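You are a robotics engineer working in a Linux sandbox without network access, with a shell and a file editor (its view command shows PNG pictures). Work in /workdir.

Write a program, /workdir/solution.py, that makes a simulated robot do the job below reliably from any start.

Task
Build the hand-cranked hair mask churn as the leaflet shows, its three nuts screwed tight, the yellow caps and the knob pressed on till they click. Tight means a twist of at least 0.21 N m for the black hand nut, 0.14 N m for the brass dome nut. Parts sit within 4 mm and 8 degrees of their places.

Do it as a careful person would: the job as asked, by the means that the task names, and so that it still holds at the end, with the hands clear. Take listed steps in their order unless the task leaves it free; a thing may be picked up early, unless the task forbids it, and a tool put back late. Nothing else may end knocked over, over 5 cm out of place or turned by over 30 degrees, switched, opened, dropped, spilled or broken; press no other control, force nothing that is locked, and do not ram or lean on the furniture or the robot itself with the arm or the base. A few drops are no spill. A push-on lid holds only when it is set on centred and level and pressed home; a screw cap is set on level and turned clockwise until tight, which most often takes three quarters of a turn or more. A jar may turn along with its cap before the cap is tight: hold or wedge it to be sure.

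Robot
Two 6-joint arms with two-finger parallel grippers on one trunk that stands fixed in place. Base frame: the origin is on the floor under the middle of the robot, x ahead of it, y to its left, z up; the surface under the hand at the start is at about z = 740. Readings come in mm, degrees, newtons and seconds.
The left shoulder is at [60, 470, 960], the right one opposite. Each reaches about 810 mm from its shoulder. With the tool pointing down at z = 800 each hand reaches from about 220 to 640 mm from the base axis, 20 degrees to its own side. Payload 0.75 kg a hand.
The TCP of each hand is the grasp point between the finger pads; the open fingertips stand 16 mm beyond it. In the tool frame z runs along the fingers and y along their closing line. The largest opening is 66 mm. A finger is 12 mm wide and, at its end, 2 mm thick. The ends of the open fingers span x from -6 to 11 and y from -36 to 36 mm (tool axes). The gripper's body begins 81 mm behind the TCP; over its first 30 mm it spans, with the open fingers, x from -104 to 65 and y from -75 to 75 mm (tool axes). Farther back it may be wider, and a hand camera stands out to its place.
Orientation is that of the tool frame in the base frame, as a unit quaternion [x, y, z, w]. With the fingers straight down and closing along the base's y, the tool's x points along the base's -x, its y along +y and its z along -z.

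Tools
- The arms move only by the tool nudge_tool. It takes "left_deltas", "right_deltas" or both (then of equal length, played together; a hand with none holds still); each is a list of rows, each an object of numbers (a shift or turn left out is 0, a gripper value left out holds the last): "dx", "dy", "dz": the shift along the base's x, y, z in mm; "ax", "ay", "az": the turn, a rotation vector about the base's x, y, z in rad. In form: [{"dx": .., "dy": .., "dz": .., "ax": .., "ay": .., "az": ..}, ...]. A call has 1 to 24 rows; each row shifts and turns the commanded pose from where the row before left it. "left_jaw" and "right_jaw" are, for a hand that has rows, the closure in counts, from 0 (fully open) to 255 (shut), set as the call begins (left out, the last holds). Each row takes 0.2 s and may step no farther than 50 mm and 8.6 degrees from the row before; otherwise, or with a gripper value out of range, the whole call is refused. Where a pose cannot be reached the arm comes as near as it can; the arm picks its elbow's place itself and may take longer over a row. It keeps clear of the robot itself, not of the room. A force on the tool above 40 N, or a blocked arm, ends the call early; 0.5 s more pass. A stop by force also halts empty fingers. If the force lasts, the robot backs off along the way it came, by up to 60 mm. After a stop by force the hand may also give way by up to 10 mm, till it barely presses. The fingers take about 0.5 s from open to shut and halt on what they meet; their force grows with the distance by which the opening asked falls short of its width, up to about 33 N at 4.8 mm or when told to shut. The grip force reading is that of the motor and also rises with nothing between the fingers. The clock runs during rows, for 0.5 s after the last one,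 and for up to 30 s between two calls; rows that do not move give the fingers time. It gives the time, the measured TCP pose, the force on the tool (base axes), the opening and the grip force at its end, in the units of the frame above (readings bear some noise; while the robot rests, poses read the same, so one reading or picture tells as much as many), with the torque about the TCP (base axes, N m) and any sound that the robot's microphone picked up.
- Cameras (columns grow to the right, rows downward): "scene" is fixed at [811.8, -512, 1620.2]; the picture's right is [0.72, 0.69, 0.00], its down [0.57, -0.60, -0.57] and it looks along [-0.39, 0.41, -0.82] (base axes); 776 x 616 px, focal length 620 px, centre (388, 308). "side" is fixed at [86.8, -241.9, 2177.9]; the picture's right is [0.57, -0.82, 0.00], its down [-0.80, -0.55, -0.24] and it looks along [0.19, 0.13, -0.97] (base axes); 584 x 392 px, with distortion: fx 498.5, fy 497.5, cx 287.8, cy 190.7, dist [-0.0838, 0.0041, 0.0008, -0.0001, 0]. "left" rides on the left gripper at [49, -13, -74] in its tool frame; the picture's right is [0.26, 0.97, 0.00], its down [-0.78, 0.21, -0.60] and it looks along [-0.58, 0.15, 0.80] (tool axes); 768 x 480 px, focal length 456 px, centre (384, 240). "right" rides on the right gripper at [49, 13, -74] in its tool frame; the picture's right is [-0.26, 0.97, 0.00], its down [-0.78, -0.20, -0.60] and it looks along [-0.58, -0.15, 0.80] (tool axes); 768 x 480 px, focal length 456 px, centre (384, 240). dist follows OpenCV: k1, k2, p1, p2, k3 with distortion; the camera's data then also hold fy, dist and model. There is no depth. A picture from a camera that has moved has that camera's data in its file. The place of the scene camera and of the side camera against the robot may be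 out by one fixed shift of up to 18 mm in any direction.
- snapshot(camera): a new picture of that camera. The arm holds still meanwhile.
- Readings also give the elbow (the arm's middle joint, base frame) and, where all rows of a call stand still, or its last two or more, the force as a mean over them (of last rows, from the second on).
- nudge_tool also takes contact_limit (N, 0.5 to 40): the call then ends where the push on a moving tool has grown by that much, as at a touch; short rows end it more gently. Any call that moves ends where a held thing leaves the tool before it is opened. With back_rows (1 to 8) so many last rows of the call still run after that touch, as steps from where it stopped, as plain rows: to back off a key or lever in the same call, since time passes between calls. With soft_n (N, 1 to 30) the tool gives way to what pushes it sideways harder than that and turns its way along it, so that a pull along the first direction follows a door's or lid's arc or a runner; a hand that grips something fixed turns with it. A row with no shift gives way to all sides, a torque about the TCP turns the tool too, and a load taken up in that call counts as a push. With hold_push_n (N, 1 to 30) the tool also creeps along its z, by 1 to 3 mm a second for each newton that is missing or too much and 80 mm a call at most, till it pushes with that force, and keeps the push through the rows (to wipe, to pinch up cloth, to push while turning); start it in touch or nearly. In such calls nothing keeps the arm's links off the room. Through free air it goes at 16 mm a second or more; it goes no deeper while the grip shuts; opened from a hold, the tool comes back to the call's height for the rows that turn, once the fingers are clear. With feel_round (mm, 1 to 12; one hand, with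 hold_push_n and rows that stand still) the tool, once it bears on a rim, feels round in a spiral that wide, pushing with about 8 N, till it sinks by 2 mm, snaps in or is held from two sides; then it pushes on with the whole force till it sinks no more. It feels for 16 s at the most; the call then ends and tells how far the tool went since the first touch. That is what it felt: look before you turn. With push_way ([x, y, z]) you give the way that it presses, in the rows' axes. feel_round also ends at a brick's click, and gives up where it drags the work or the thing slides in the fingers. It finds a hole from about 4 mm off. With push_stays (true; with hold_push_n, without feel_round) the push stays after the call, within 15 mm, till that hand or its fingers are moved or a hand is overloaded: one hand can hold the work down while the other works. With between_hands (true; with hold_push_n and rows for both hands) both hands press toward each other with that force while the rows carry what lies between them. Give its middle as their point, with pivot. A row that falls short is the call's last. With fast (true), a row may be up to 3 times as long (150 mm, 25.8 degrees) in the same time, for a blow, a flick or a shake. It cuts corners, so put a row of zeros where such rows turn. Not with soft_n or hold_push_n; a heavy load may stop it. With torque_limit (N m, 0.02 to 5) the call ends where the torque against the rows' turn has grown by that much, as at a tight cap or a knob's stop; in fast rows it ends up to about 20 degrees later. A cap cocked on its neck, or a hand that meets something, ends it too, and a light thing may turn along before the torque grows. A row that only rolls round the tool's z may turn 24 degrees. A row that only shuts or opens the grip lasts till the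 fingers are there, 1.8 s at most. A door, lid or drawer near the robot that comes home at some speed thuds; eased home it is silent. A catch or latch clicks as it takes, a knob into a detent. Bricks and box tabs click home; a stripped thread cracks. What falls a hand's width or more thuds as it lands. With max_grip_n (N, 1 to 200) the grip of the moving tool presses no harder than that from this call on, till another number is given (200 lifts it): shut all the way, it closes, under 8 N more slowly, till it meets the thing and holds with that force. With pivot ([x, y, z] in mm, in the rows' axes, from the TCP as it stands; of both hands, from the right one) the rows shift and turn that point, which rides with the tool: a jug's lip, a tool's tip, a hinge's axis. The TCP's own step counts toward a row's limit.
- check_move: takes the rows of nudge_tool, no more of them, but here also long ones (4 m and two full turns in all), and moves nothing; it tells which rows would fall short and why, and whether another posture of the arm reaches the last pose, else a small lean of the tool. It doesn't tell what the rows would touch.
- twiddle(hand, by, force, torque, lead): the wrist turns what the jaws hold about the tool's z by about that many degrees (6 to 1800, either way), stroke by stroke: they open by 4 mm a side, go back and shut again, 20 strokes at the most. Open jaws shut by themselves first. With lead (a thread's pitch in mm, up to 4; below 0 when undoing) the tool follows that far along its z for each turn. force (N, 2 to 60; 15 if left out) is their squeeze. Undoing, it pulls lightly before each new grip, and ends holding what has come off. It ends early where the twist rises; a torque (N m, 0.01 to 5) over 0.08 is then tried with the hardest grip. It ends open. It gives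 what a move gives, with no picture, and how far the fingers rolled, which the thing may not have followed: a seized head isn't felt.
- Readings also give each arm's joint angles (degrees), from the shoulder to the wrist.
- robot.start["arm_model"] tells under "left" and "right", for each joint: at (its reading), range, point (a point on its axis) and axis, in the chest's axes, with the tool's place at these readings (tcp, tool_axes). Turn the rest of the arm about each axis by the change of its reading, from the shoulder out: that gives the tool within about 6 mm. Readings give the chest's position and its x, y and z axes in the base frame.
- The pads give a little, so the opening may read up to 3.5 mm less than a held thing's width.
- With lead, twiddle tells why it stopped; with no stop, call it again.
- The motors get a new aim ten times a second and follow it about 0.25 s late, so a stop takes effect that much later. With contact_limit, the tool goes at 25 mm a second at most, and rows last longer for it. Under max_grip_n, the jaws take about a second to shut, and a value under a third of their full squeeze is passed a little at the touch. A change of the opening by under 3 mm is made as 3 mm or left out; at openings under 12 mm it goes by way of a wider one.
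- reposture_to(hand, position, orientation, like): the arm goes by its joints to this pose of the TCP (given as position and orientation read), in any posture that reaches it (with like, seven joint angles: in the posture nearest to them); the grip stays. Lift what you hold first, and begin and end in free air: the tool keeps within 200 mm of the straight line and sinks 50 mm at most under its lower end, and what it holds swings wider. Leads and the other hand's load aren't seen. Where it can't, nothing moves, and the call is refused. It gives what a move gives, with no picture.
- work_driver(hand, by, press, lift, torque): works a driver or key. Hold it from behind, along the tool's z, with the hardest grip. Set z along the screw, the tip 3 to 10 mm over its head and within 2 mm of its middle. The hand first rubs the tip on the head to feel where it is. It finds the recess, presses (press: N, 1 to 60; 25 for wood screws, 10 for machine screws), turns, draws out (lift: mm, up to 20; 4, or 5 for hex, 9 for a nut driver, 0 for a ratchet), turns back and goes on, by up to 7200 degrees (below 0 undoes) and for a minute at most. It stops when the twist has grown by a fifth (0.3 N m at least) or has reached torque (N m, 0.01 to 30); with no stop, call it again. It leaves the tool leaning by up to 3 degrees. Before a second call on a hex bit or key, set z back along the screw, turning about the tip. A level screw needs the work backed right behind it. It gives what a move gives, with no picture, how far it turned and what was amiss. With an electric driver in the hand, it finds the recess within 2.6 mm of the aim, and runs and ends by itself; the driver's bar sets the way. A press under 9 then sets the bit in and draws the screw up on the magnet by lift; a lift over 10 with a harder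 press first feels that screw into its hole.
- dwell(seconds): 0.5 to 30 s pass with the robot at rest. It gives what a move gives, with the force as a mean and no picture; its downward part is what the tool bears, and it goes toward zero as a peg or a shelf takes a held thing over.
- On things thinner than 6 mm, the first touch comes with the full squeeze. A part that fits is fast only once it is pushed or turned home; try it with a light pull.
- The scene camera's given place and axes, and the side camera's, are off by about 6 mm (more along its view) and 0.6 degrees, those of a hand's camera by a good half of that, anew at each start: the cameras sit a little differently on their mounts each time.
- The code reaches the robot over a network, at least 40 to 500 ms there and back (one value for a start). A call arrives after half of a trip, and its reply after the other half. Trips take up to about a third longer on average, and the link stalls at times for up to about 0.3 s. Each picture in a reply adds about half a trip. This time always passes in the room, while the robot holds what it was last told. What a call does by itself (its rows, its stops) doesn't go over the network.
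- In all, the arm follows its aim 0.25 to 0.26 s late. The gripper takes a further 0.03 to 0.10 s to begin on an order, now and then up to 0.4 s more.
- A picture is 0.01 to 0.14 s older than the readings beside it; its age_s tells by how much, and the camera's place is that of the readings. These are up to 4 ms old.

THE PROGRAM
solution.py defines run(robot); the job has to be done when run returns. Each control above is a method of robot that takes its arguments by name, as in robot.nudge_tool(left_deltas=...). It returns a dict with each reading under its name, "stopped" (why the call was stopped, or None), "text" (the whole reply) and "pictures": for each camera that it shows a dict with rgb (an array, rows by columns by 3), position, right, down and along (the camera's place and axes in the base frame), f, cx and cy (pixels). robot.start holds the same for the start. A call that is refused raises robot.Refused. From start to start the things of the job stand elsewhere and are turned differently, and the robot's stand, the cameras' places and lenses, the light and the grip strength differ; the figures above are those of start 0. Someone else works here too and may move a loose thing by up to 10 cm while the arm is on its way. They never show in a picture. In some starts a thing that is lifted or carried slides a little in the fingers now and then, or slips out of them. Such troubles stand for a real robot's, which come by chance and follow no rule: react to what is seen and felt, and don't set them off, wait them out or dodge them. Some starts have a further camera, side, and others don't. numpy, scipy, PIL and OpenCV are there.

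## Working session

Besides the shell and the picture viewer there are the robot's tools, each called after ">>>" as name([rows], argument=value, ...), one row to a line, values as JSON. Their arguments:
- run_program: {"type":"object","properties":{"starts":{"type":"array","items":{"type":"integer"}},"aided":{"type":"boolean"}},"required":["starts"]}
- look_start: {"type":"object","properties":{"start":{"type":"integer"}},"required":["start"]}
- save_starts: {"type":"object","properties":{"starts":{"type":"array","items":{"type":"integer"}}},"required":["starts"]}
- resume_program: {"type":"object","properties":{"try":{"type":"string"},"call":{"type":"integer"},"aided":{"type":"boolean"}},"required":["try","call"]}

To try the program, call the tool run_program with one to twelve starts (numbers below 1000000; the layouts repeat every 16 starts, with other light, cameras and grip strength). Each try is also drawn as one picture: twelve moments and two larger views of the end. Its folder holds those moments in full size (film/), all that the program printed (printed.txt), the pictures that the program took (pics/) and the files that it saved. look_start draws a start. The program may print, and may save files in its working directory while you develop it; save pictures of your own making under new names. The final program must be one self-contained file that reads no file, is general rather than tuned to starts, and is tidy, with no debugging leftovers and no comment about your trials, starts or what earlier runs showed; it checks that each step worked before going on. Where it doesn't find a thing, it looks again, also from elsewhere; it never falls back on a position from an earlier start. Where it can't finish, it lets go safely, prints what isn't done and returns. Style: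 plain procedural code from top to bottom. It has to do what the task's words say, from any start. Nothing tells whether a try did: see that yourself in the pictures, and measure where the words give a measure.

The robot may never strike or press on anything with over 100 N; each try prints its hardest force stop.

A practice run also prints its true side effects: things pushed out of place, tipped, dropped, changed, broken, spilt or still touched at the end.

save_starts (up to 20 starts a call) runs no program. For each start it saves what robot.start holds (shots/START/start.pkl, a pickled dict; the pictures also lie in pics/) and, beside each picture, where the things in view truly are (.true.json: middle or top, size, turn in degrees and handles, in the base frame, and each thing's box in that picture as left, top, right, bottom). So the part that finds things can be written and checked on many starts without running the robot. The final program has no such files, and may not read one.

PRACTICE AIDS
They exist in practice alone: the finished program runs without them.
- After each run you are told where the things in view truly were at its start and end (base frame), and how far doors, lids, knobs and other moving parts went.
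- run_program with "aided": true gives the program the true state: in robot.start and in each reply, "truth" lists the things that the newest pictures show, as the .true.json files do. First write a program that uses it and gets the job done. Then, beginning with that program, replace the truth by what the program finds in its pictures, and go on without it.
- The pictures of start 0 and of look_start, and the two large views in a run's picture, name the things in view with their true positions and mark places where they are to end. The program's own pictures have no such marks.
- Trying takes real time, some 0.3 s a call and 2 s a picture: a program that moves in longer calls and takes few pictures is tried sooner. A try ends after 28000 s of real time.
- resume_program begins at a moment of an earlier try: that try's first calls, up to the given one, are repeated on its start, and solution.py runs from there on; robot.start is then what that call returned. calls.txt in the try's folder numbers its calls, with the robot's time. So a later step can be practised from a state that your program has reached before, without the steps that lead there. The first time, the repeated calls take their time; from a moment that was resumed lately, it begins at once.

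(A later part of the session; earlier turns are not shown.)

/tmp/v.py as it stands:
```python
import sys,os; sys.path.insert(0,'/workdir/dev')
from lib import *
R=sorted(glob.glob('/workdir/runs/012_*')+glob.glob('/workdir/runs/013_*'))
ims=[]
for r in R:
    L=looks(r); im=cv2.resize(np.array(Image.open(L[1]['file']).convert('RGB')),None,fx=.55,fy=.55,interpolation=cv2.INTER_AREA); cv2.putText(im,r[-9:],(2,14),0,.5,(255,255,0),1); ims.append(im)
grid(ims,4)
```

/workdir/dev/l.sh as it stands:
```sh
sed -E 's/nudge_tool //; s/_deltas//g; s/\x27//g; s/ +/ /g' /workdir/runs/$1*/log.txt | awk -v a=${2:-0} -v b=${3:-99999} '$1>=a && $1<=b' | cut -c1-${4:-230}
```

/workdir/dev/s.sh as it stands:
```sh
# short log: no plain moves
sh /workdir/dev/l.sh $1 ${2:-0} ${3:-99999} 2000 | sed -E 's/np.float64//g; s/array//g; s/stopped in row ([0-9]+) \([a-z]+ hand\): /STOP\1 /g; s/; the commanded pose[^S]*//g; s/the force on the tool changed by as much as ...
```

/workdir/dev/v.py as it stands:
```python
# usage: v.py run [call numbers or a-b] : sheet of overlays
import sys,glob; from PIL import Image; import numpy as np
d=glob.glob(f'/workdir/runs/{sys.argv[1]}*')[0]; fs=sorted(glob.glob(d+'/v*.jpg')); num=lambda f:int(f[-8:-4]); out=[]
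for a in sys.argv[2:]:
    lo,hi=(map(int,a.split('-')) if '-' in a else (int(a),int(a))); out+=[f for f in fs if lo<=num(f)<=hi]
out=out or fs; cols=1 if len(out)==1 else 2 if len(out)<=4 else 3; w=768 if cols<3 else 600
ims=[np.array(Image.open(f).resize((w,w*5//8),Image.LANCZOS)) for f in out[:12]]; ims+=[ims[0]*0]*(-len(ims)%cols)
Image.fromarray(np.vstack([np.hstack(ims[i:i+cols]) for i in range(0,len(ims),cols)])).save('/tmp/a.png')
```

View /tmp/b.png

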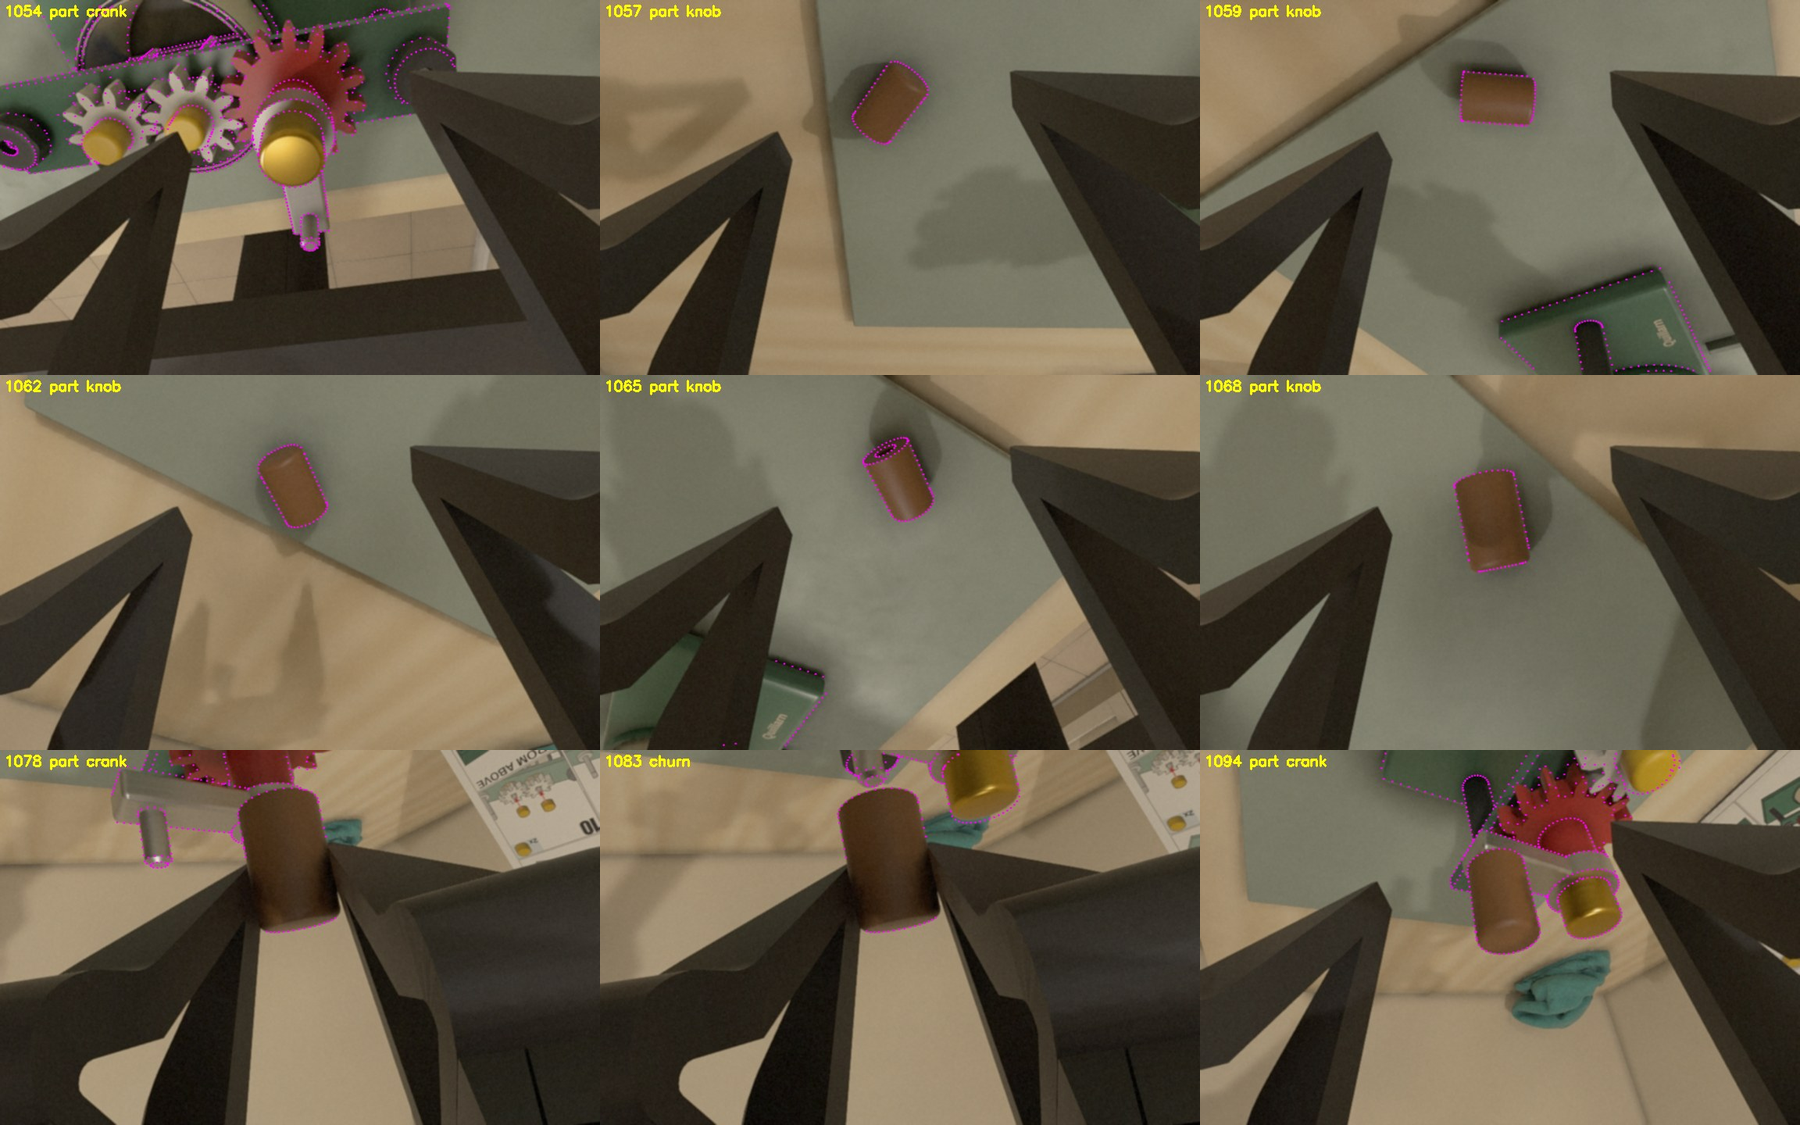

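View /tmp/a.png

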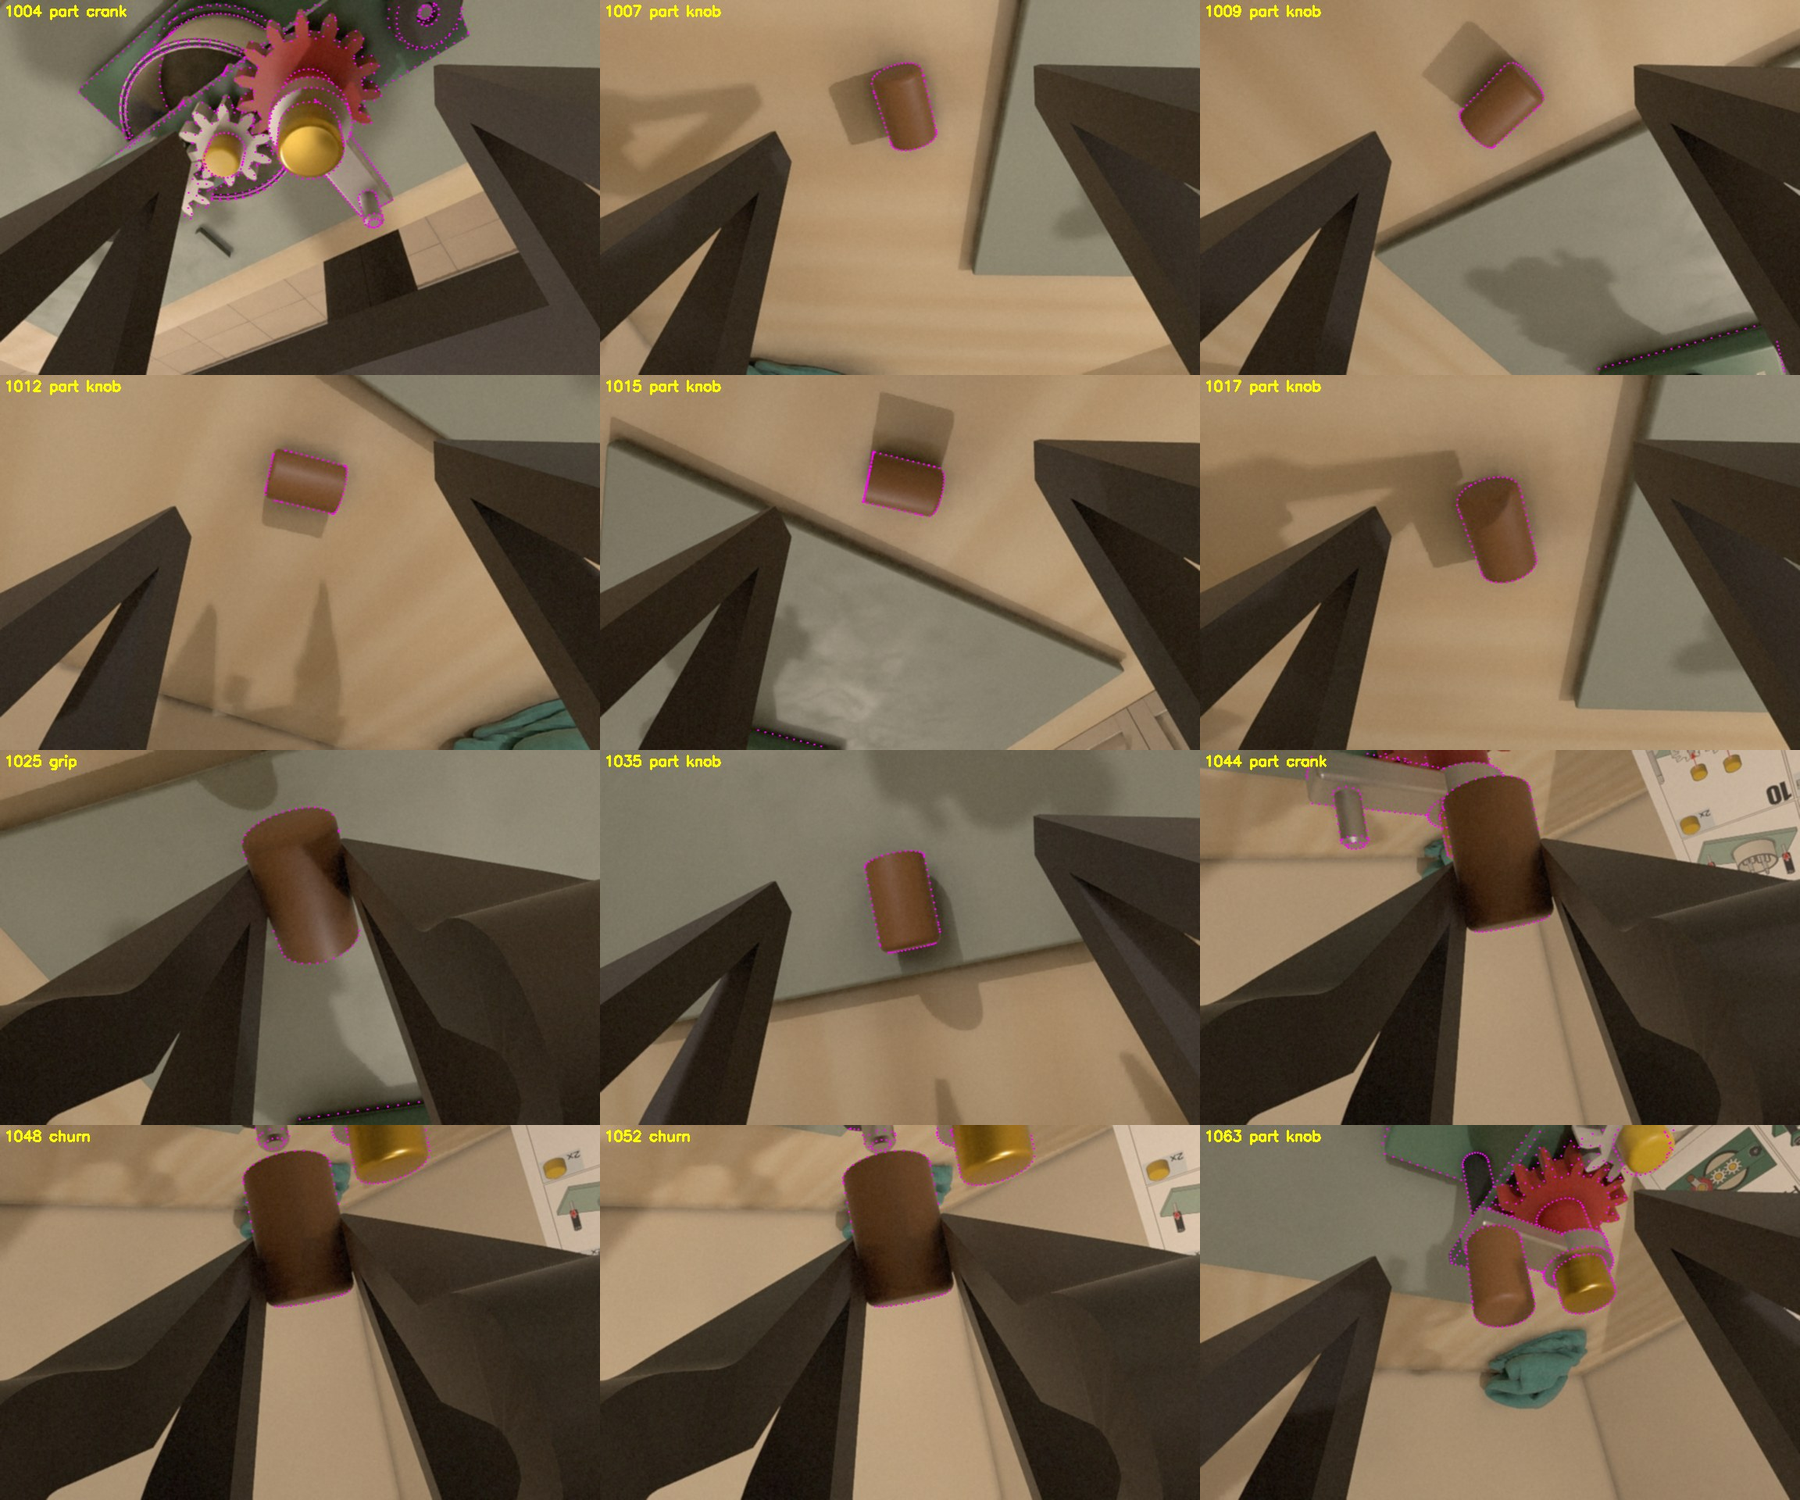

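>>> run_program(starts=[63,48])

```text
start 63: the program ran to its end; ended at 2714 s after 1155 calls; force stops 0; side effects: none; picture: runs/044_start63/film.png
truly, at the start (base frame, mm): churn base middle [493.0, 10.0, 808.0], turned -90.0 degrees; enamel pot middle [486.0, 231.0, 783.0], turned 125.0 degrees; pivot bar middle [308.0, 427.0, 766.0], turned 140.0 degrees; wire paddle middle [312.0, 261.0, 800.0], turned -61.0 degrees; black sleeve middle [408.0, 360.0, 789.0], turned -90.0 degrees; brass bush middle [279.0, 194.0, 753.0], turned -97.0 degrees; small gear middle [325.0, -257.0, 754.0], turned 4.0 degrees; wire paddle middle [608.0, 439.0, 792.0], turned 168.0 degrees; black sleeve middle [343.0, 360.0, 789.0], turned -90.0 degrees; brass bush middle [497.0, 401.0, 755.0], turned 93.0 degrees; small gear middle [553.0, -353.0, 754.0], turned -25.0 degrees; green bridge middle [348.0, 24.0, 791.0], turned -99.0 degrees; steel collar middle [489.0, -208.0, 752.0], turned -103.0 degrees; big gear middle [593.0, -199.0, 770.0], turned 105.0 degrees; crank arm middle [403.0, -195.0, 761.0], turned -90.0 degrees; yellow shaft cap middle [587.0, -417.0, 747.0], turned -49.0 degrees
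truly, at the end (base frame, mm): churn base middle [457.0, -65.0, 808.0], turned -90.0 degrees; enamel pot middle [457.0, -41.0, 801.0], turned 53.0 degrees; pivot bar middle [456.0, -40.0, 790.0], turned 90.0 degrees; wire paddle middle [456.0, -20.0, 834.0], turned 0.0 degrees; black sleeve middle [456.0, -171.0, 807.0], turned -149.0 degrees; brass bush middle [456.0, -20.0, 856.0], turned 19.0 degrees; small gear middle [456.0, -20.0, 870.0], turned -86.0 degrees; wire paddle middle [456.0, -60.0, 834.0], turned 84.0 degrees; black sleeve middle [458.0, 40.0, 807.0], turned -164.0 degrees; brass bush middle [456.0, -60.0, 856.0], turned -25.0 degrees; small gear middle [456.0, -60.0, 870.0], turned 0.0 degrees; green bridge middle [456.0, -65.0, 883.0], turned -90.0 degrees; steel collar middle [456.0, -109.0, 860.0], turned -118.0 degrees; big gear middle [456.0, -109.0, 886.0], turned 88.0 degrees; crank arm middle [436.0, -108.0, 911.0], turned 178.0 degrees; yellow shaft cap middle [456.0, -60.0, 883.0], turned 35.0 degrees
222 Trouble: the bar does not go into its place.
1155 The churn is built.

start 48: the program ran to its end; ended at 711 s after 301 calls; force stops 0; side effects: ch pivots is still touched; picture: runs/044_start48/film.png
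truly, at the start (base frame, mm): churn base middle [493.0, -90.0, 808.0], turned -90.0 degrees; enamel pot middle [550.0, 132.0, 783.0], turned -90.0 degrees; pivot bar middle [575.0, 382.0, 760.0], turned -171.0 degrees; wire paddle middle [428.0, 110.0, 800.0], turned -90.0 degrees; black sleeve middle [408.0, 260.0, 789.0], turned -90.0 degrees; brass bush middle [301.0, 92.0, 755.0], turned -146.0 degrees; small gear middle [595.0, -396.0, 754.0], turned 134.0 degrees; wire paddle middle [417.0, 388.0, 753.0], turned -169.0 degrees; black sleeve middle [343.0, 260.0, 789.0], turned -90.0 degrees; brass bush middle [288.0, 185.0, 751.0], turned -28.0 degrees; small gear middle [486.0, -400.0, 754.0], turned -90.0 degrees; green bridge middle [353.0, -90.0, 791.0], turned -90.0 degrees; steel collar middle [291.0, -276.0, 749.0], turned 91.0 degrees; big gear middle [590.0, -311.0, 770.0], turned 84.0 degrees; crank arm middle [446.0, -306.0, 761.0], turned 177.0 degrees; yellow shaft cap middle [447.0, -510.0, 747.0], turned -101.0 degrees
truly, at the end (base frame, mm): churn base middle [450.0, -33.0, 808.0], turned -89.0 degrees; enamel pot middle [451.0, -10.0, 801.0], turned -111.0 degrees; pivot bar middle [454.0, -14.0, 843.0], turned -91.0 degrees; wire paddle middle [428.0, 110.0, 800.0], turned -90.0 degrees; black sleeve middle [408.0, 260.0, 789.0], turned -90.0 degrees; brass bush middle [301.0, 92.0, 755.0], turned -146.0 degrees; small gear middle [595.0, -396.0, 754.0], turned 134.0 degrees; wire paddle middle [417.0, 388.0, 753.0], turned -169.0 degrees; black sleeve middle [343.0, 260.0, 789.0], turned -90.0 degrees; brass bush middle [288.0, 185.0, 751.0], turned -28.0 degrees; small gear middle [486.0, -400.0, 754.0], turned -90.0 degrees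; green bridge middle [353.0, -90.0, 791.0], turned -90.0 degrees; steel collar middle [291.0, -276.0, 749.0], turned 90.0 degrees; big gear middle [590.0, -311.0, 770.0], turned 84.0 degrees; crank arm middle [446.0, -306.0, 761.0], turned 177.0 degrees; yellow shaft cap middle [447.0, -510.0, 747.0], turned -101.0 degrees
226 Trouble: the bar does not go into its place.
301 Trouble: it is unclear how the bar lies in the fingers.
301 Trouble: the left hand has no clear way.
301 Trouble: the left hand has no clear way.
301 Trouble: the left hand has no clear way.
301 Trouble: the left hand has no clear way.
301 Giving up, since the left hand has no clear way. Not built on: bar, paddle, paddle, sleeve, sleeve, bridge, nut, nut, collar, bush, bush, gear, gear, cap, cap, big gear, crank, dome nut, knob.
301 Trouble: the left hand has no clear way.
301 Trouble: the left hand has no clear way.
301 Trouble: the left hand has no clear way.
```

```bash
cd /workdir; sh dev/s.sh 044_start48 96 301 200
```

```text
97 hover 13 [-0.3 1. 12.6]
98 grip True ((0.73), 101) [ 0. -0.1 0.1] [ 0. -0.1 -0.1]
98 churn True ((0.63), 62) [ 0.4 -0. 0.1] [-0. -0. 0.1] z -0.8
102 hover 13 [ 0.4 -0.1 12.1]
103 grip True ((0.72), 103) [-0.2 0. 0.2] [ 0.1 -0.1 0. ]
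103 churn True ((0.65), 56) [0.8 0.1 0.1] [ 0. -0. 0.] z -0.7
103 aimed pot left [ 0. -0.8 11.9] mine [24.5 0.2 64.9] yaw -120.3 tilt 0.4 | host | cam [ 54.5 82. 108.8]
105 lower 0.5 True [-1.3 -0.1 0.6] [ 1. -1.6 1.6]
105 lower 0.5 True [-1.3 -0.1 0.6] [ 1. -1.6 1.6]
105 lower 0.5 True [-1.3 -0.1 0.6] [ 1. -1.6 1.6]
111 churn True ((0.75), 719) [-1.4 0.5 0.6] [ 0.1 -0. -0.1] z -0.1
111 part pot True 0.84 [-0. 0.1 0. ] [0.1 0. 0. ] at [25.1 0. 18. ] tool [-33.3 34.1 104.1]
111 verify pot 0.84 mine [25. -0. 53.] yaw -119.9 tilt 0.0
111 DONE 0 pot t=261 22:37
111 plan bar [462.3 -47.9] 7.0 [(left, (7.0), tilt, -25, ([462. , -23. , 769.6]))]
111 plan bar [462.3 -39.9] 3.1 [(left, (3.1), tilt, 20, ([462.1, -14.9, 769.6]))]
111 plan bar [ 462.3 -107.9] inf []
114 part bar True 0.73 [-0.5 0.2 -0.3] [0. 0.1 0. ] at [ 427.6 -122.1 -8.7] tool [ 5.5 -9.3 94.8]
119 {left: 1, max_grip_n: 200, left_jaw: 255} t=306 l p=[555.2 382.8 775. ] F=[0.5 0. 4.5] w=4.6 g=32.6 
124 grip True ((0.95), 148) [-0.2 0.3 0.3] [-0.7 -0.2 0.4]
124 churn True ((0.68), 259) [-0.9 -0. 1.7] [-0.1 0. 0.3] z 1.5
131 hover 74 [-0.5 0.4 72.4]
132 grip True ((0.95), 150) [ 0. 0. -0.] [-0.1 0.1 -0.1]
132 churn True ((0.64), 358) [ 0.2 -0.1 -0.1] [-0. -0. 0.1] z 1.4
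132 aimed bar left [-0.4 0.5 72.5] mine [ 24.5 0.4 114.2] yaw -0.1 tilt 0.2 | host | cam [-10.9 -12.6 120.6]
135 lower 60 False [-2.4 -1.3 64.3] [0.4 0.3 4.3]
136 rub [ 1. -0.7 63.7] [ 1.9 -3.9 1.8]
139 lower 60 True [-0.1 -1.3 61.5] [ 1.5 -2.4 4.7]
151 lower 0.5 False [-1.7 -4. 5.5] [-1. 2.4 2.2]
154 grip True ((0.94), 148) [-0.6 0.1 0.3] [ 0.2 -0.8 0.3]
154 churn True ((0.75), 365) [ 0.4 -2.2 -1.5] [ 0.1 0.1 -0.3] z -0.1
158 hover 74 [ 0.4 -0. 72.4]
159 grip True ((0.94), 149) [-0. 0.1 0.1] [-0. 0.1 0. ]
159 churn True ((0.75), 372) [ 0.2 0.2 -0.7] [-0. -0. 0.1] z -0.8
159 aimed bar left [ 0.2 0. 72.9] mine [ 25.2 0. 114.6] yaw 0.1 tilt 0.0 | host | cam [ -9.3 -11.7 121.5]
162 lower 60 True [-0.7 0.8 58.6] [ 3.9 -6.7 0.4]
162 lower 60 True [-0.7 0.8 58.6] [ 3.9 -6.7 0.4]
171 lower 0.5 False [-0.9 -3.7 5.9] [ 1.8 -0.2 9.9]
174 grip True ((0.92), 150) [ 0.1 -0.1 -0.1] [ 0. -0.1 0.2]
174 churn True ((0.75), 287) [ 0.3 0.6 -0.7] [-0.1 0. -0.1] z -1.4
176 hover 74 [ 0.1 -0.2 73.5]
177 grip True ((0.92), 149) [-0.1 -0. 0.2] [0. 0. 0.]
177 churn True ((0.75), 378) [-0.2 -0.7 0.5] [-0. 0. 0.] z -1.0
177 aimed bar left [ 0.7 -0.3 72.8] mine [ 27. -0.3 114.5] yaw -0.4 tilt 0.2 | host | cam [ -8.8 -11.2 121.7]
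181 lower 60 True [-0.1 -0.8 61.5] [ 0.7 -1.8 5.5]
182 lower 60 True [-0.1 -0.7 61.2] [-5.2 8. 2.8]
191 lower 0.5 False [-1.1 -4.8 5.4] [-0.2 3. 7.8]
195 grip True ((0.85), 43) [-3.5 -0. -5.2] [ 0.3 -11.9 -0.7]
195 churn True ((0.76), 307) [-0.8 0.6 0.4] [0.1 0. 0.3] z -0.6
200 hover 74 [-0.7 0.2 73. ]
201 grip True ((0.95), 45) [ 0.3 -0.2 -0.5] [-0.1 -0.1 0.3]
201 churn True ((0.76), 425) [-0.5 -0.4 0.3] [-0. -0. 0.] z -0.3
201 aimed bar left [-0.1 -0.4 73.3] mine [ 23.6 -0.5 115. ] yaw -0.4 tilt 0.2 | host | cam [ 0.2 5.5 119.5]
204 lower 60 False [-3.5 -2.2 64.5] [-2.5 3.8 8. ]
205 rub [ 1.3 1. 58.4] [-1.1 2.9 0.4]
205 lower 60 True [ 1.3 1. 58.4] [-1.1 2.9 0.4]
211 lower 0.5 False [ 0.4 -3.2 18.9] [-0.7 3.9 8.6]
215 grip True ((0.88), 52) [ 0.5 0.4 -0.3] [-0.3 0.3 -0.4]
215 churn True ((0.72), 301) [ 0.9 0.1 -1.2] [ 0.1 -0. 0.1] z -1.6
217 hover 74 [-0.4 -0. 71.4]
218 grip True ((0.93), 48) [ 0. -0. 0.] [-0. 0.2 -0.1]
218 churn True ((0.74), 425) [-0.3 -0.5 0.4] [-0. -0. 0.] z -1.2
218 aimed bar left [-0. -0.4 71. ] mine [ 24.9 0.9 112.7] yaw -0.0 tilt 0.2 | host | cam [ -0.7 5.7 119. ]
219 lower 60 True [-0.4 1.9 61.3] [ 1.2 -0.6 1.7]
219 lower 60 True [-0.4 1.9 61.3] [ 1.2 -0.6 1.7]
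225 lower 0.5 False [-1.1 -1.4 21.7] [-0.1 2.1 8.8]
226 PRINT Trouble: the bar does not go into its place.
230 grip True ((0.96), 45) [-0.1 -0. 0.1] [ 0. 0.3 -0.2]
235 hover 9 [0.5 0.1 8.8]
236 lower -1 True [0.4 0.1 0.4] [-0.5 2. 1.2]
241 plan bar [461.4 -50.4] 8.7 [(left, (8.7), tilt, -25, ([460.9, -25.4, 768.5]))]
241 plan bar [461.4 -38.4] 3.2 [(left, (3.2), tilt, 20, ([460.9, -13.4, 768.5]))]
241 plan bar [ 465.4 -110.4] 9.3 [(right, (9.3), tilt, -25, ([465.4, -85.4, 768.5]))]
243 churn True ((0.69), 809) [ 1.3 -0.1 0.8] [ 0.1 -0. 0.1] z -0.5
251 churn True ((0.7), 459) [0.3 0.5 0.2] [-0.3 -0.1 -0.7] z -0.3
255 {left: 1, right: 1, max_grip_n: 200, left_jaw: 255, right_jaw: 255} t=607 l p=[458.5 56.2 873.4] F=[-3.1 3.5 1.1] w=7.0 g=32.2 r p=[ 460.5 -158.4 804.2] F=[-3.4 -2.9 3.9] w=7.6 g=33.0 
256 {left: 3, right: 3} t=608 l p=[453.5 55.2 881.7] F=[ 1.7 -2.1 -12.1] w=7.3 g=32.8 r p=[ 455.6 -158.8 813.1] F=[ 1. 2.1 -13.3] w=7.6 g=32.8 
257 {left: 3, right: 3} t=609 l p=[458.8 57.8 887.5] F=[ 0.4 -1.3 -11.4] w=7.3 g=32.9 r p=[ 461.5 -156.4 819.6] F=[ 0.7 2.1 -12. ] w=7.6 g=32.8 
258 {left: 5, right: 5} t=611 l p=[454.2 68.1 874.2] F=[ 14.8 -16. -8.8] w=7.3 g=33.3 r p=[ 459.8 -149.3 817.6] F=[-6.2 -5. -8.1] w=7.8 g=33.7 
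259 {left: 3, right: 3} t=612 l p=[455.6 71.5 878.7] F=[ 8. -9. -14.] w=7.3 g=33.4 r p=[ 460.6 -145.2 820.4] F=[ -1.8 -0.3 -12.4] w=7.8 g=33.3 
260 {left: 4, right: 4} t=614 l p=[454.3 67.5 887.2] F=[ 4.6 -5.5 -15.3] w=7.3 g=33.0 r p=[ 459.5 -146. 816.5] F=[ 6.7 6.5 -8.7] w=7.8 g=33.2 
261 {left: 7, right: 7} t=616 l p=[451.2 71. 873.8] F=[-4.9 4.1 6. ] w=7.3 g=32.8 r p=[ 454.1 -143. 805. ] F=[-2.8 0.3 5. ] w=7.8 g=33.1 
265 churn True ((0.73), 809) [-0.7 -0. -0.3] [0.2 0.1 0.2] z -0.6
267 churn True ((0.72), 445) [1.1 0.8 0.2] [-0.1 -0.2 -0. ] z -0.4
267 slid [461.4 -50.4 746.8] [461.4 -38.4 746.8] [456.4 -34.1 747.6] 575 585
267 plan bar [456.4 -34.1] 2.6 [(left, (2.6), tilt, 20, ([456. , -9.1, 769.3]))]
270 part bar True 0.81 [ 0.6 0.1 -0.3] [ 0.2 -0.3 0. ] at [161.4 89.7 0.3] tool [56.4 44.7 80.3]
275 {left: 1, max_grip_n: 200, left_jaw: 255} t=642 l p=[381. 121.9 788.7] F=[-0.7 0.4 4.6] w=4.6 g=32.8 
279 grip True ((0.79), 224) [ 0.4 -0.1 -0.8] [ 0.1 0. -0.2]
279 churn True ((0.79), 260) [-0.5 -0.2 -0.1] [0.1 0.1 0.1] z -0.4
282 hover 74 [-0.4 0.3 75.3]
283 grip True ((0.75), 222) [-0.1 0.1 0.3] [ 0.1 -0.1 -0. ]
283 churn True ((0.87), 286) [-0.6 -0.1 -0.1] [0. 0. 0.1] z -0.5
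283 aimed bar left [-0.4 -0.4 75.2] mine [ 24.7 -0.4 116.9] yaw -0.0 tilt 0.3 | host | cam [32.1 46.2 92.1]
287 lower 60 False [-1.9 -4.7 63.1] [-0.6 3.1 7.3]
288 rub [ 0.8 -0.8 62.9] [-1. 1.2 4.5]
290 lower 60 False [-0.8 -1.5 63.1] [ 0.4 -1.4 11.9]
293 grip True ((0.78), 255) [-4.8 2.8 3.1] [ 2.8 -7.5 9.8]
293 churn True ((0.74), 291) [ 0.6 -0.7 -0.2] [-0.1 -0.1 0.6] z -0.7
300 hover 74 [ 3.3 1.2 60.3]
301 grip False ((0.28), 181) [0. 0. 0.] [0. 0. 0.]
301 PRINT Trouble: it is unclear how the bar lies in the fingers.
301 PRINT Trouble: the left hand has no clear way.
301 PRINT Trouble: the left hand has no clear way.
301 PRINT Trouble: the left hand has no clear way.
301 PRINT Trouble: the left hand has no clear way.
301 PRINT Giving up, since the left hand has no clear way. Not built on: bar, paddle, paddle, sleeve, sleeve, bridge, nut, nut, collar, bush, bush, gear, gear, cap, cap, big gear, crank, dome nut, kno
301 PRINT Trouble: the left hand has no clear way.
301 PRINT Trouble: the left hand has no clear way.
301 PRINT Trouble: the left hand has no clear way.
```

```bash
cd /workdir; python3 dev/v.py 044_start48 124 132 154 177 195 201 215 279 283 293 301; sh dev/l.sh 044_start48 132 152 200; sh dev/l.sh 044_start48 159 172 200; sh dev/l.sh 044_start48 283 301 200
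```

```text
132 grip True (np.float64(0.95), 150) [ 0. 0. -0.] [-0.1 0.1 -0.1]
132 churn True (np.float64(0.64), 358) [ 0.2 -0.1 -0.1] [-0. -0. 0.1] z 1.4
132 aimed bar left [-0.4 0.5 72.5] mine [ 24.5 0.4 114.2] yaw -0.1 tilt 0.2 | host | cam [-10.9 -12.6 120.6]
133 {left: 4} t=349 l p=[454. -40.8 874.2] F=[ 0. -0.9 2.4] w=4.6 g=33.3 
134 {left: 4} t=350 l p=[454.5 -41.1 871.4] F=[-0.3 -0.3 2.7] w=4.6 g=32.7 
135 {left: 4} t=352 l p=[454.8 -41.7 871.1] F=[0.4 0.3 4.3] w=4.6 g=33.3 
135 lower 60 False [-2.4 -1.3 64.3] [0.4 0.3 4.3]
136 {left: 24} t=357 l p=[454.7 -38.3 870.7] F=[ 1.9 -3.9 1.8] w=4.6 g=33.1 
136 rub [ 1. -0.7 63.7] [ 1.9 -3.9 1.8]
137 {left: 3} t=359 l p=[454.8 -38.8 870.3] F=[ 1.6 -1.2 3.4] w=4.6 g=33.0 
138 {left: 3} t=360 l p=[454.7 -38.9 870.2] F=[-2.1 1.5 3.9] w=4.6 g=32.8 
139 {left: 4} t=362 l p=[455. -39.4 868.3] F=[ 1.5 -2.4 4.7] w=4.6 g=33.4 
139 lower 60 True [-0.1 -1.3 61.5] [ 1.5 -2.4 4.7]
140 {left: 4} t=363 l p=[454.6 -39.8 864.5] F=[ 1.1 -0.6 2.3] w=4.6 g=32.2 
141 {left: 4} t=365 l p=[454.3 -39.6 858.2] F=[ 1. -1.9 1.9] w=4.6 g=33.5 
142 {left: 4} t=366 l p=[456.3 -40.2 850.5] F=[ 1.5 -1.4 0.5] w=4.6 g=33.0 
143 {left: 4} t=368 l p=[455.7 -40.1 844.2] F=[ 1.1 -1. 1.3] w=4.6 g=33.0 
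144 {left: 4} t=369 l p=[455.4 -39.8 839. ] F=[ 0.6 -1. 1.5] w=4.6 g=32.7 
145 {left: 4} t=371 l p=[456.5 -41.8 837. ] F=[-1.1 2.9 1.6] w=4.6 g=33.0 
146 {left: 5} t=372 l p=[454.6 -40.2 828.5] F=[ 0.4 -0.1 1.5] w=4.6 g=33.1 
147 {left: 4} t=374 l p=[455.6 -41.9 824.5] F=[-5.2 8.5 -0.2] w=4.6 g=33.0 
148 {left: 4} t=376 l p=[455.2 -40.2 818.5] F=[ 1.1 -2.2 1.3] w=4.6 g=32.5 
149 {left: 4} t=377 l p=[456.4 -40.3 814. ] F=[1.7 0.1 2.7] w=4.6 g=32.9 
150 {left: 4} t=379 l p=[456.2 -41. 813.6] F=[-0.4 2.6 3.6] w=4.6 g=32.9 
151 {left: 4} t=380 l p=[457.1 -41.1 812.6] F=[-1. 2.4 2.2] w=4.6 g=32.6 
151 lower 0.5 False [-1.7 -4. 5.5] [-1. 2.4 2.2]
152 {left: 12} t=383 l p=[458. -42.6 892.5] F=[ 1.4 -1.7 -3. ] w=4.6 g=33.1 
159 grip True (np.float64(0.94), 149) [-0. 0.1 0.1] [-0. 0.1 0. ]
159 churn True (np.float64(0.75), 372) [ 0.2 0.2 -0.7] [-0. -0. 0.1] z -0.8
159 aimed bar left [ 0.2 0. 72.9] mine [ 25.2 0. 114.6] yaw 0.1 tilt 0.0 | host | cam [ -9.3 -11.7 121.5]
160 {left: 4} t=402 l p=[454.9 -41.8 869.9] F=[-0.5 2.1 0.5] w=4.6 g=33.2 
161 {left: 3} t=403 l p=[455.8 -42. 868.7] F=[ 7.8 -12.3 -1.4] w=4.6 g=33.5 
162 {left: 3} t=405 l p=[454. -41.7 864. ] F=[ 3.9 -6.7 0.4] w=4.6 g=33.1 
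162 lower 60 True [-0.7 0.8 58.6] [ 3.9 -6.7 0.4]
162 lower 60 True [-0.7 0.8 58.6] [ 3.9 -6.7 0.4]
163 {left: 4} t=406 l p=[454.7 -40.8 857. ] F=[-0.8 0.7 1.9] w=4.6 g=32.9 
164 {left: 4} t=408 l p=[453.9 -41. 847.5] F=[ 1. -1.4 1.9] w=4.6 g=33.3 
165 {left: 4} t=409 l p=[454.1 -42.2 840.8] F=[ 0.5 -1.2 1.6] w=4.6 g=33.0 
166 {left: 4} t=411 l p=[453.6 -42.2 834.9] F=[ 1.3 -1.4 1.5] w=4.6 g=32.5 
167 {left: 4} t=412 l p=[453.9 -42.3 826.5] F=[-0.3 0.9 2.5] w=4.6 g=32.9 
168 {left: 4} t=414 l p=[453.5 -41.7 818.4] F=[-0.6 1.3 1.9] w=4.6 g=32.8 
169 {left: 4} t=415 l p=[455.8 -42.1 814.2] F=[0.1 2.1 5.5] w=4.6 g=33.4 
170 {left: 4} t=417 l p=[456.6 -41.8 812.6] F=[-2.2 8.2 3.6] w=4.6 g=33.5 
171 {left: 4} t=418 l p=[458.1 -41.8 811.3] F=[ 1.8 -0.2 9.9] w=4.6 g=33.2 
171 lower 0.5 False [-0.9 -3.7 5.9] [ 1.8 -0.2 9.9]
172 {left: 12} t=422 l p=[458.1 -42.2 891.5] F=[ 1.7 -2.6 -4.6] w=4.6 g=32.8 
283 grip True (np.float64(0.75), 222) [-0.1 0.1 0.3] [ 0.1 -0.1 -0. ]
283 churn True (np.float64(0.87), 286) [-0.6 -0.1 -0.1] [0. 0. 0.1] z -0.5
283 aimed bar left [-0.4 -0.4 75.2] mine [ 24.7 -0.4 116.9] yaw -0.0 tilt 0.3 | host | cam [32.1 46.2 92.1]
284 {left: 4} t=667 l p=[452.8 -29.9 875. ] F=[-0.3 0.5 3.2] w=4.6 g=33.4 
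285 {left: 3} t=669 l p=[452.9 -29.9 874.5] F=[ 7.7 -7.7 2.5] w=4.6 g=33.1 
286 {left: 4} t=670 l p=[454.7 -29.3 872.4] F=[-4.4 6.8 4.9] w=4.6 g=33.0 
287 {left: 4} t=672 l p=[455.8 -29.8 872. ] F=[-0.6 3.1 7.3] w=4.6 g=33.2 
287 lower 60 False [-1.9 -4.7 63.1] [-0.6 3.1 7.3]
288 {left: 24} t=677 l p=[451.8 -27.6 871.3] F=[-1. 1.2 4.5] w=4.6 g=33.5 
288 rub [ 0.8 -0.8 62.9] [-1. 1.2 4.5]
289 {left: 2} t=678 l p=[452. -27.8 871.3] F=[-3.8 3.4 6.1] w=4.6 g=32.8 
290 {left: 3} t=680 l p=[452.6 -29. 871.5] F=[ 0.4 -1.4 11.9] w=4.3 g=32.2 
290 lower 60 False [-0.8 -1.5 63.1] [ 0.4 -1.4 11.9]
291 {left: 3} t=681 l p=[453.7 -29.4 891.2] F=[ 2.2 -3.6 -3.5] w=4.3 g=32.6 
292 {left: 8} t=684 l p=[391.6 -18.8 901.1] F=[ 6.3 -8.6 -0.5] w=4.3 g=32.9 
293 grip True (np.float64(0.78), 255) [-4.8 2.8 3.1] [ 2.8 -7.5 9.8]
293 churn True (np.float64(0.74), 291) [ 0.6 -0.7 -0.2] [-0.1 -0.1 0.6] z -0.7
294 {left: 18} t=691 l p=[449.4 -25.6 889.4] F=[ 2.6 -4.6 -0.8] w=4.6 g=32.5 
295 {left: 13} t=694 l p=[455.3 -30.1 900.3] F=[ 0.4 0.2 -1.9] w=4.6 g=32.5 
296 {left: 14} t=698 l p=[453.5 -29.1 886.6] F=[-0.2 0.8 0.5] w=4.6 g=33.3 
297 {left: 12} t=701 l p=[453.5 -29.3 888.2] F=[-0.5 1.1 0.1] w=4.6 g=32.6 
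298 {left: 12} t=704 l p=[452.1 -29. 876.8] F=[-0.5 1.5 -1. ] w=4.6 g=33.1 
299 {left: 11} t=707 l p=[453.5 -29.6 889. ] F=[-1.1 1.6 1.8] w=4.3 g=33.0 
300 {left: 12} t=710 l p=[452.7 -27.4 868.4] F=[ 0.2 0.2 -2.7] w=4.6 g=33.6 
300 hover 74 [ 3.3 1.2 60.3]
301 grip False (np.float64(0.28), 181) [0. 0. 0.] [0. 0. 0.]
301 PRINT Trouble: it is unclear how the bar lies in the fingers.
301 PRINT Trouble: the left hand has no clear way.
301 PRINT Trouble: the left hand has no clear way.
301 PRINT Trouble: the left hand has no clear way.
301 PRINT Trouble: the left hand has no clear way.
301 PRINT Giving up, since the left hand has no clear way. Not built on: bar, paddle, paddle, sleeve, sleeve, bridge, nut, nut, collar, bush, bush, gear, gear, cap, cap, big gear, crank, dome nut, kno
301 PRINT Trouble: the left hand has no clear way.
301 PRINT Trouble: the left hand has no clear way.
301 PRINT Trouble: the left hand has no clear way.
```

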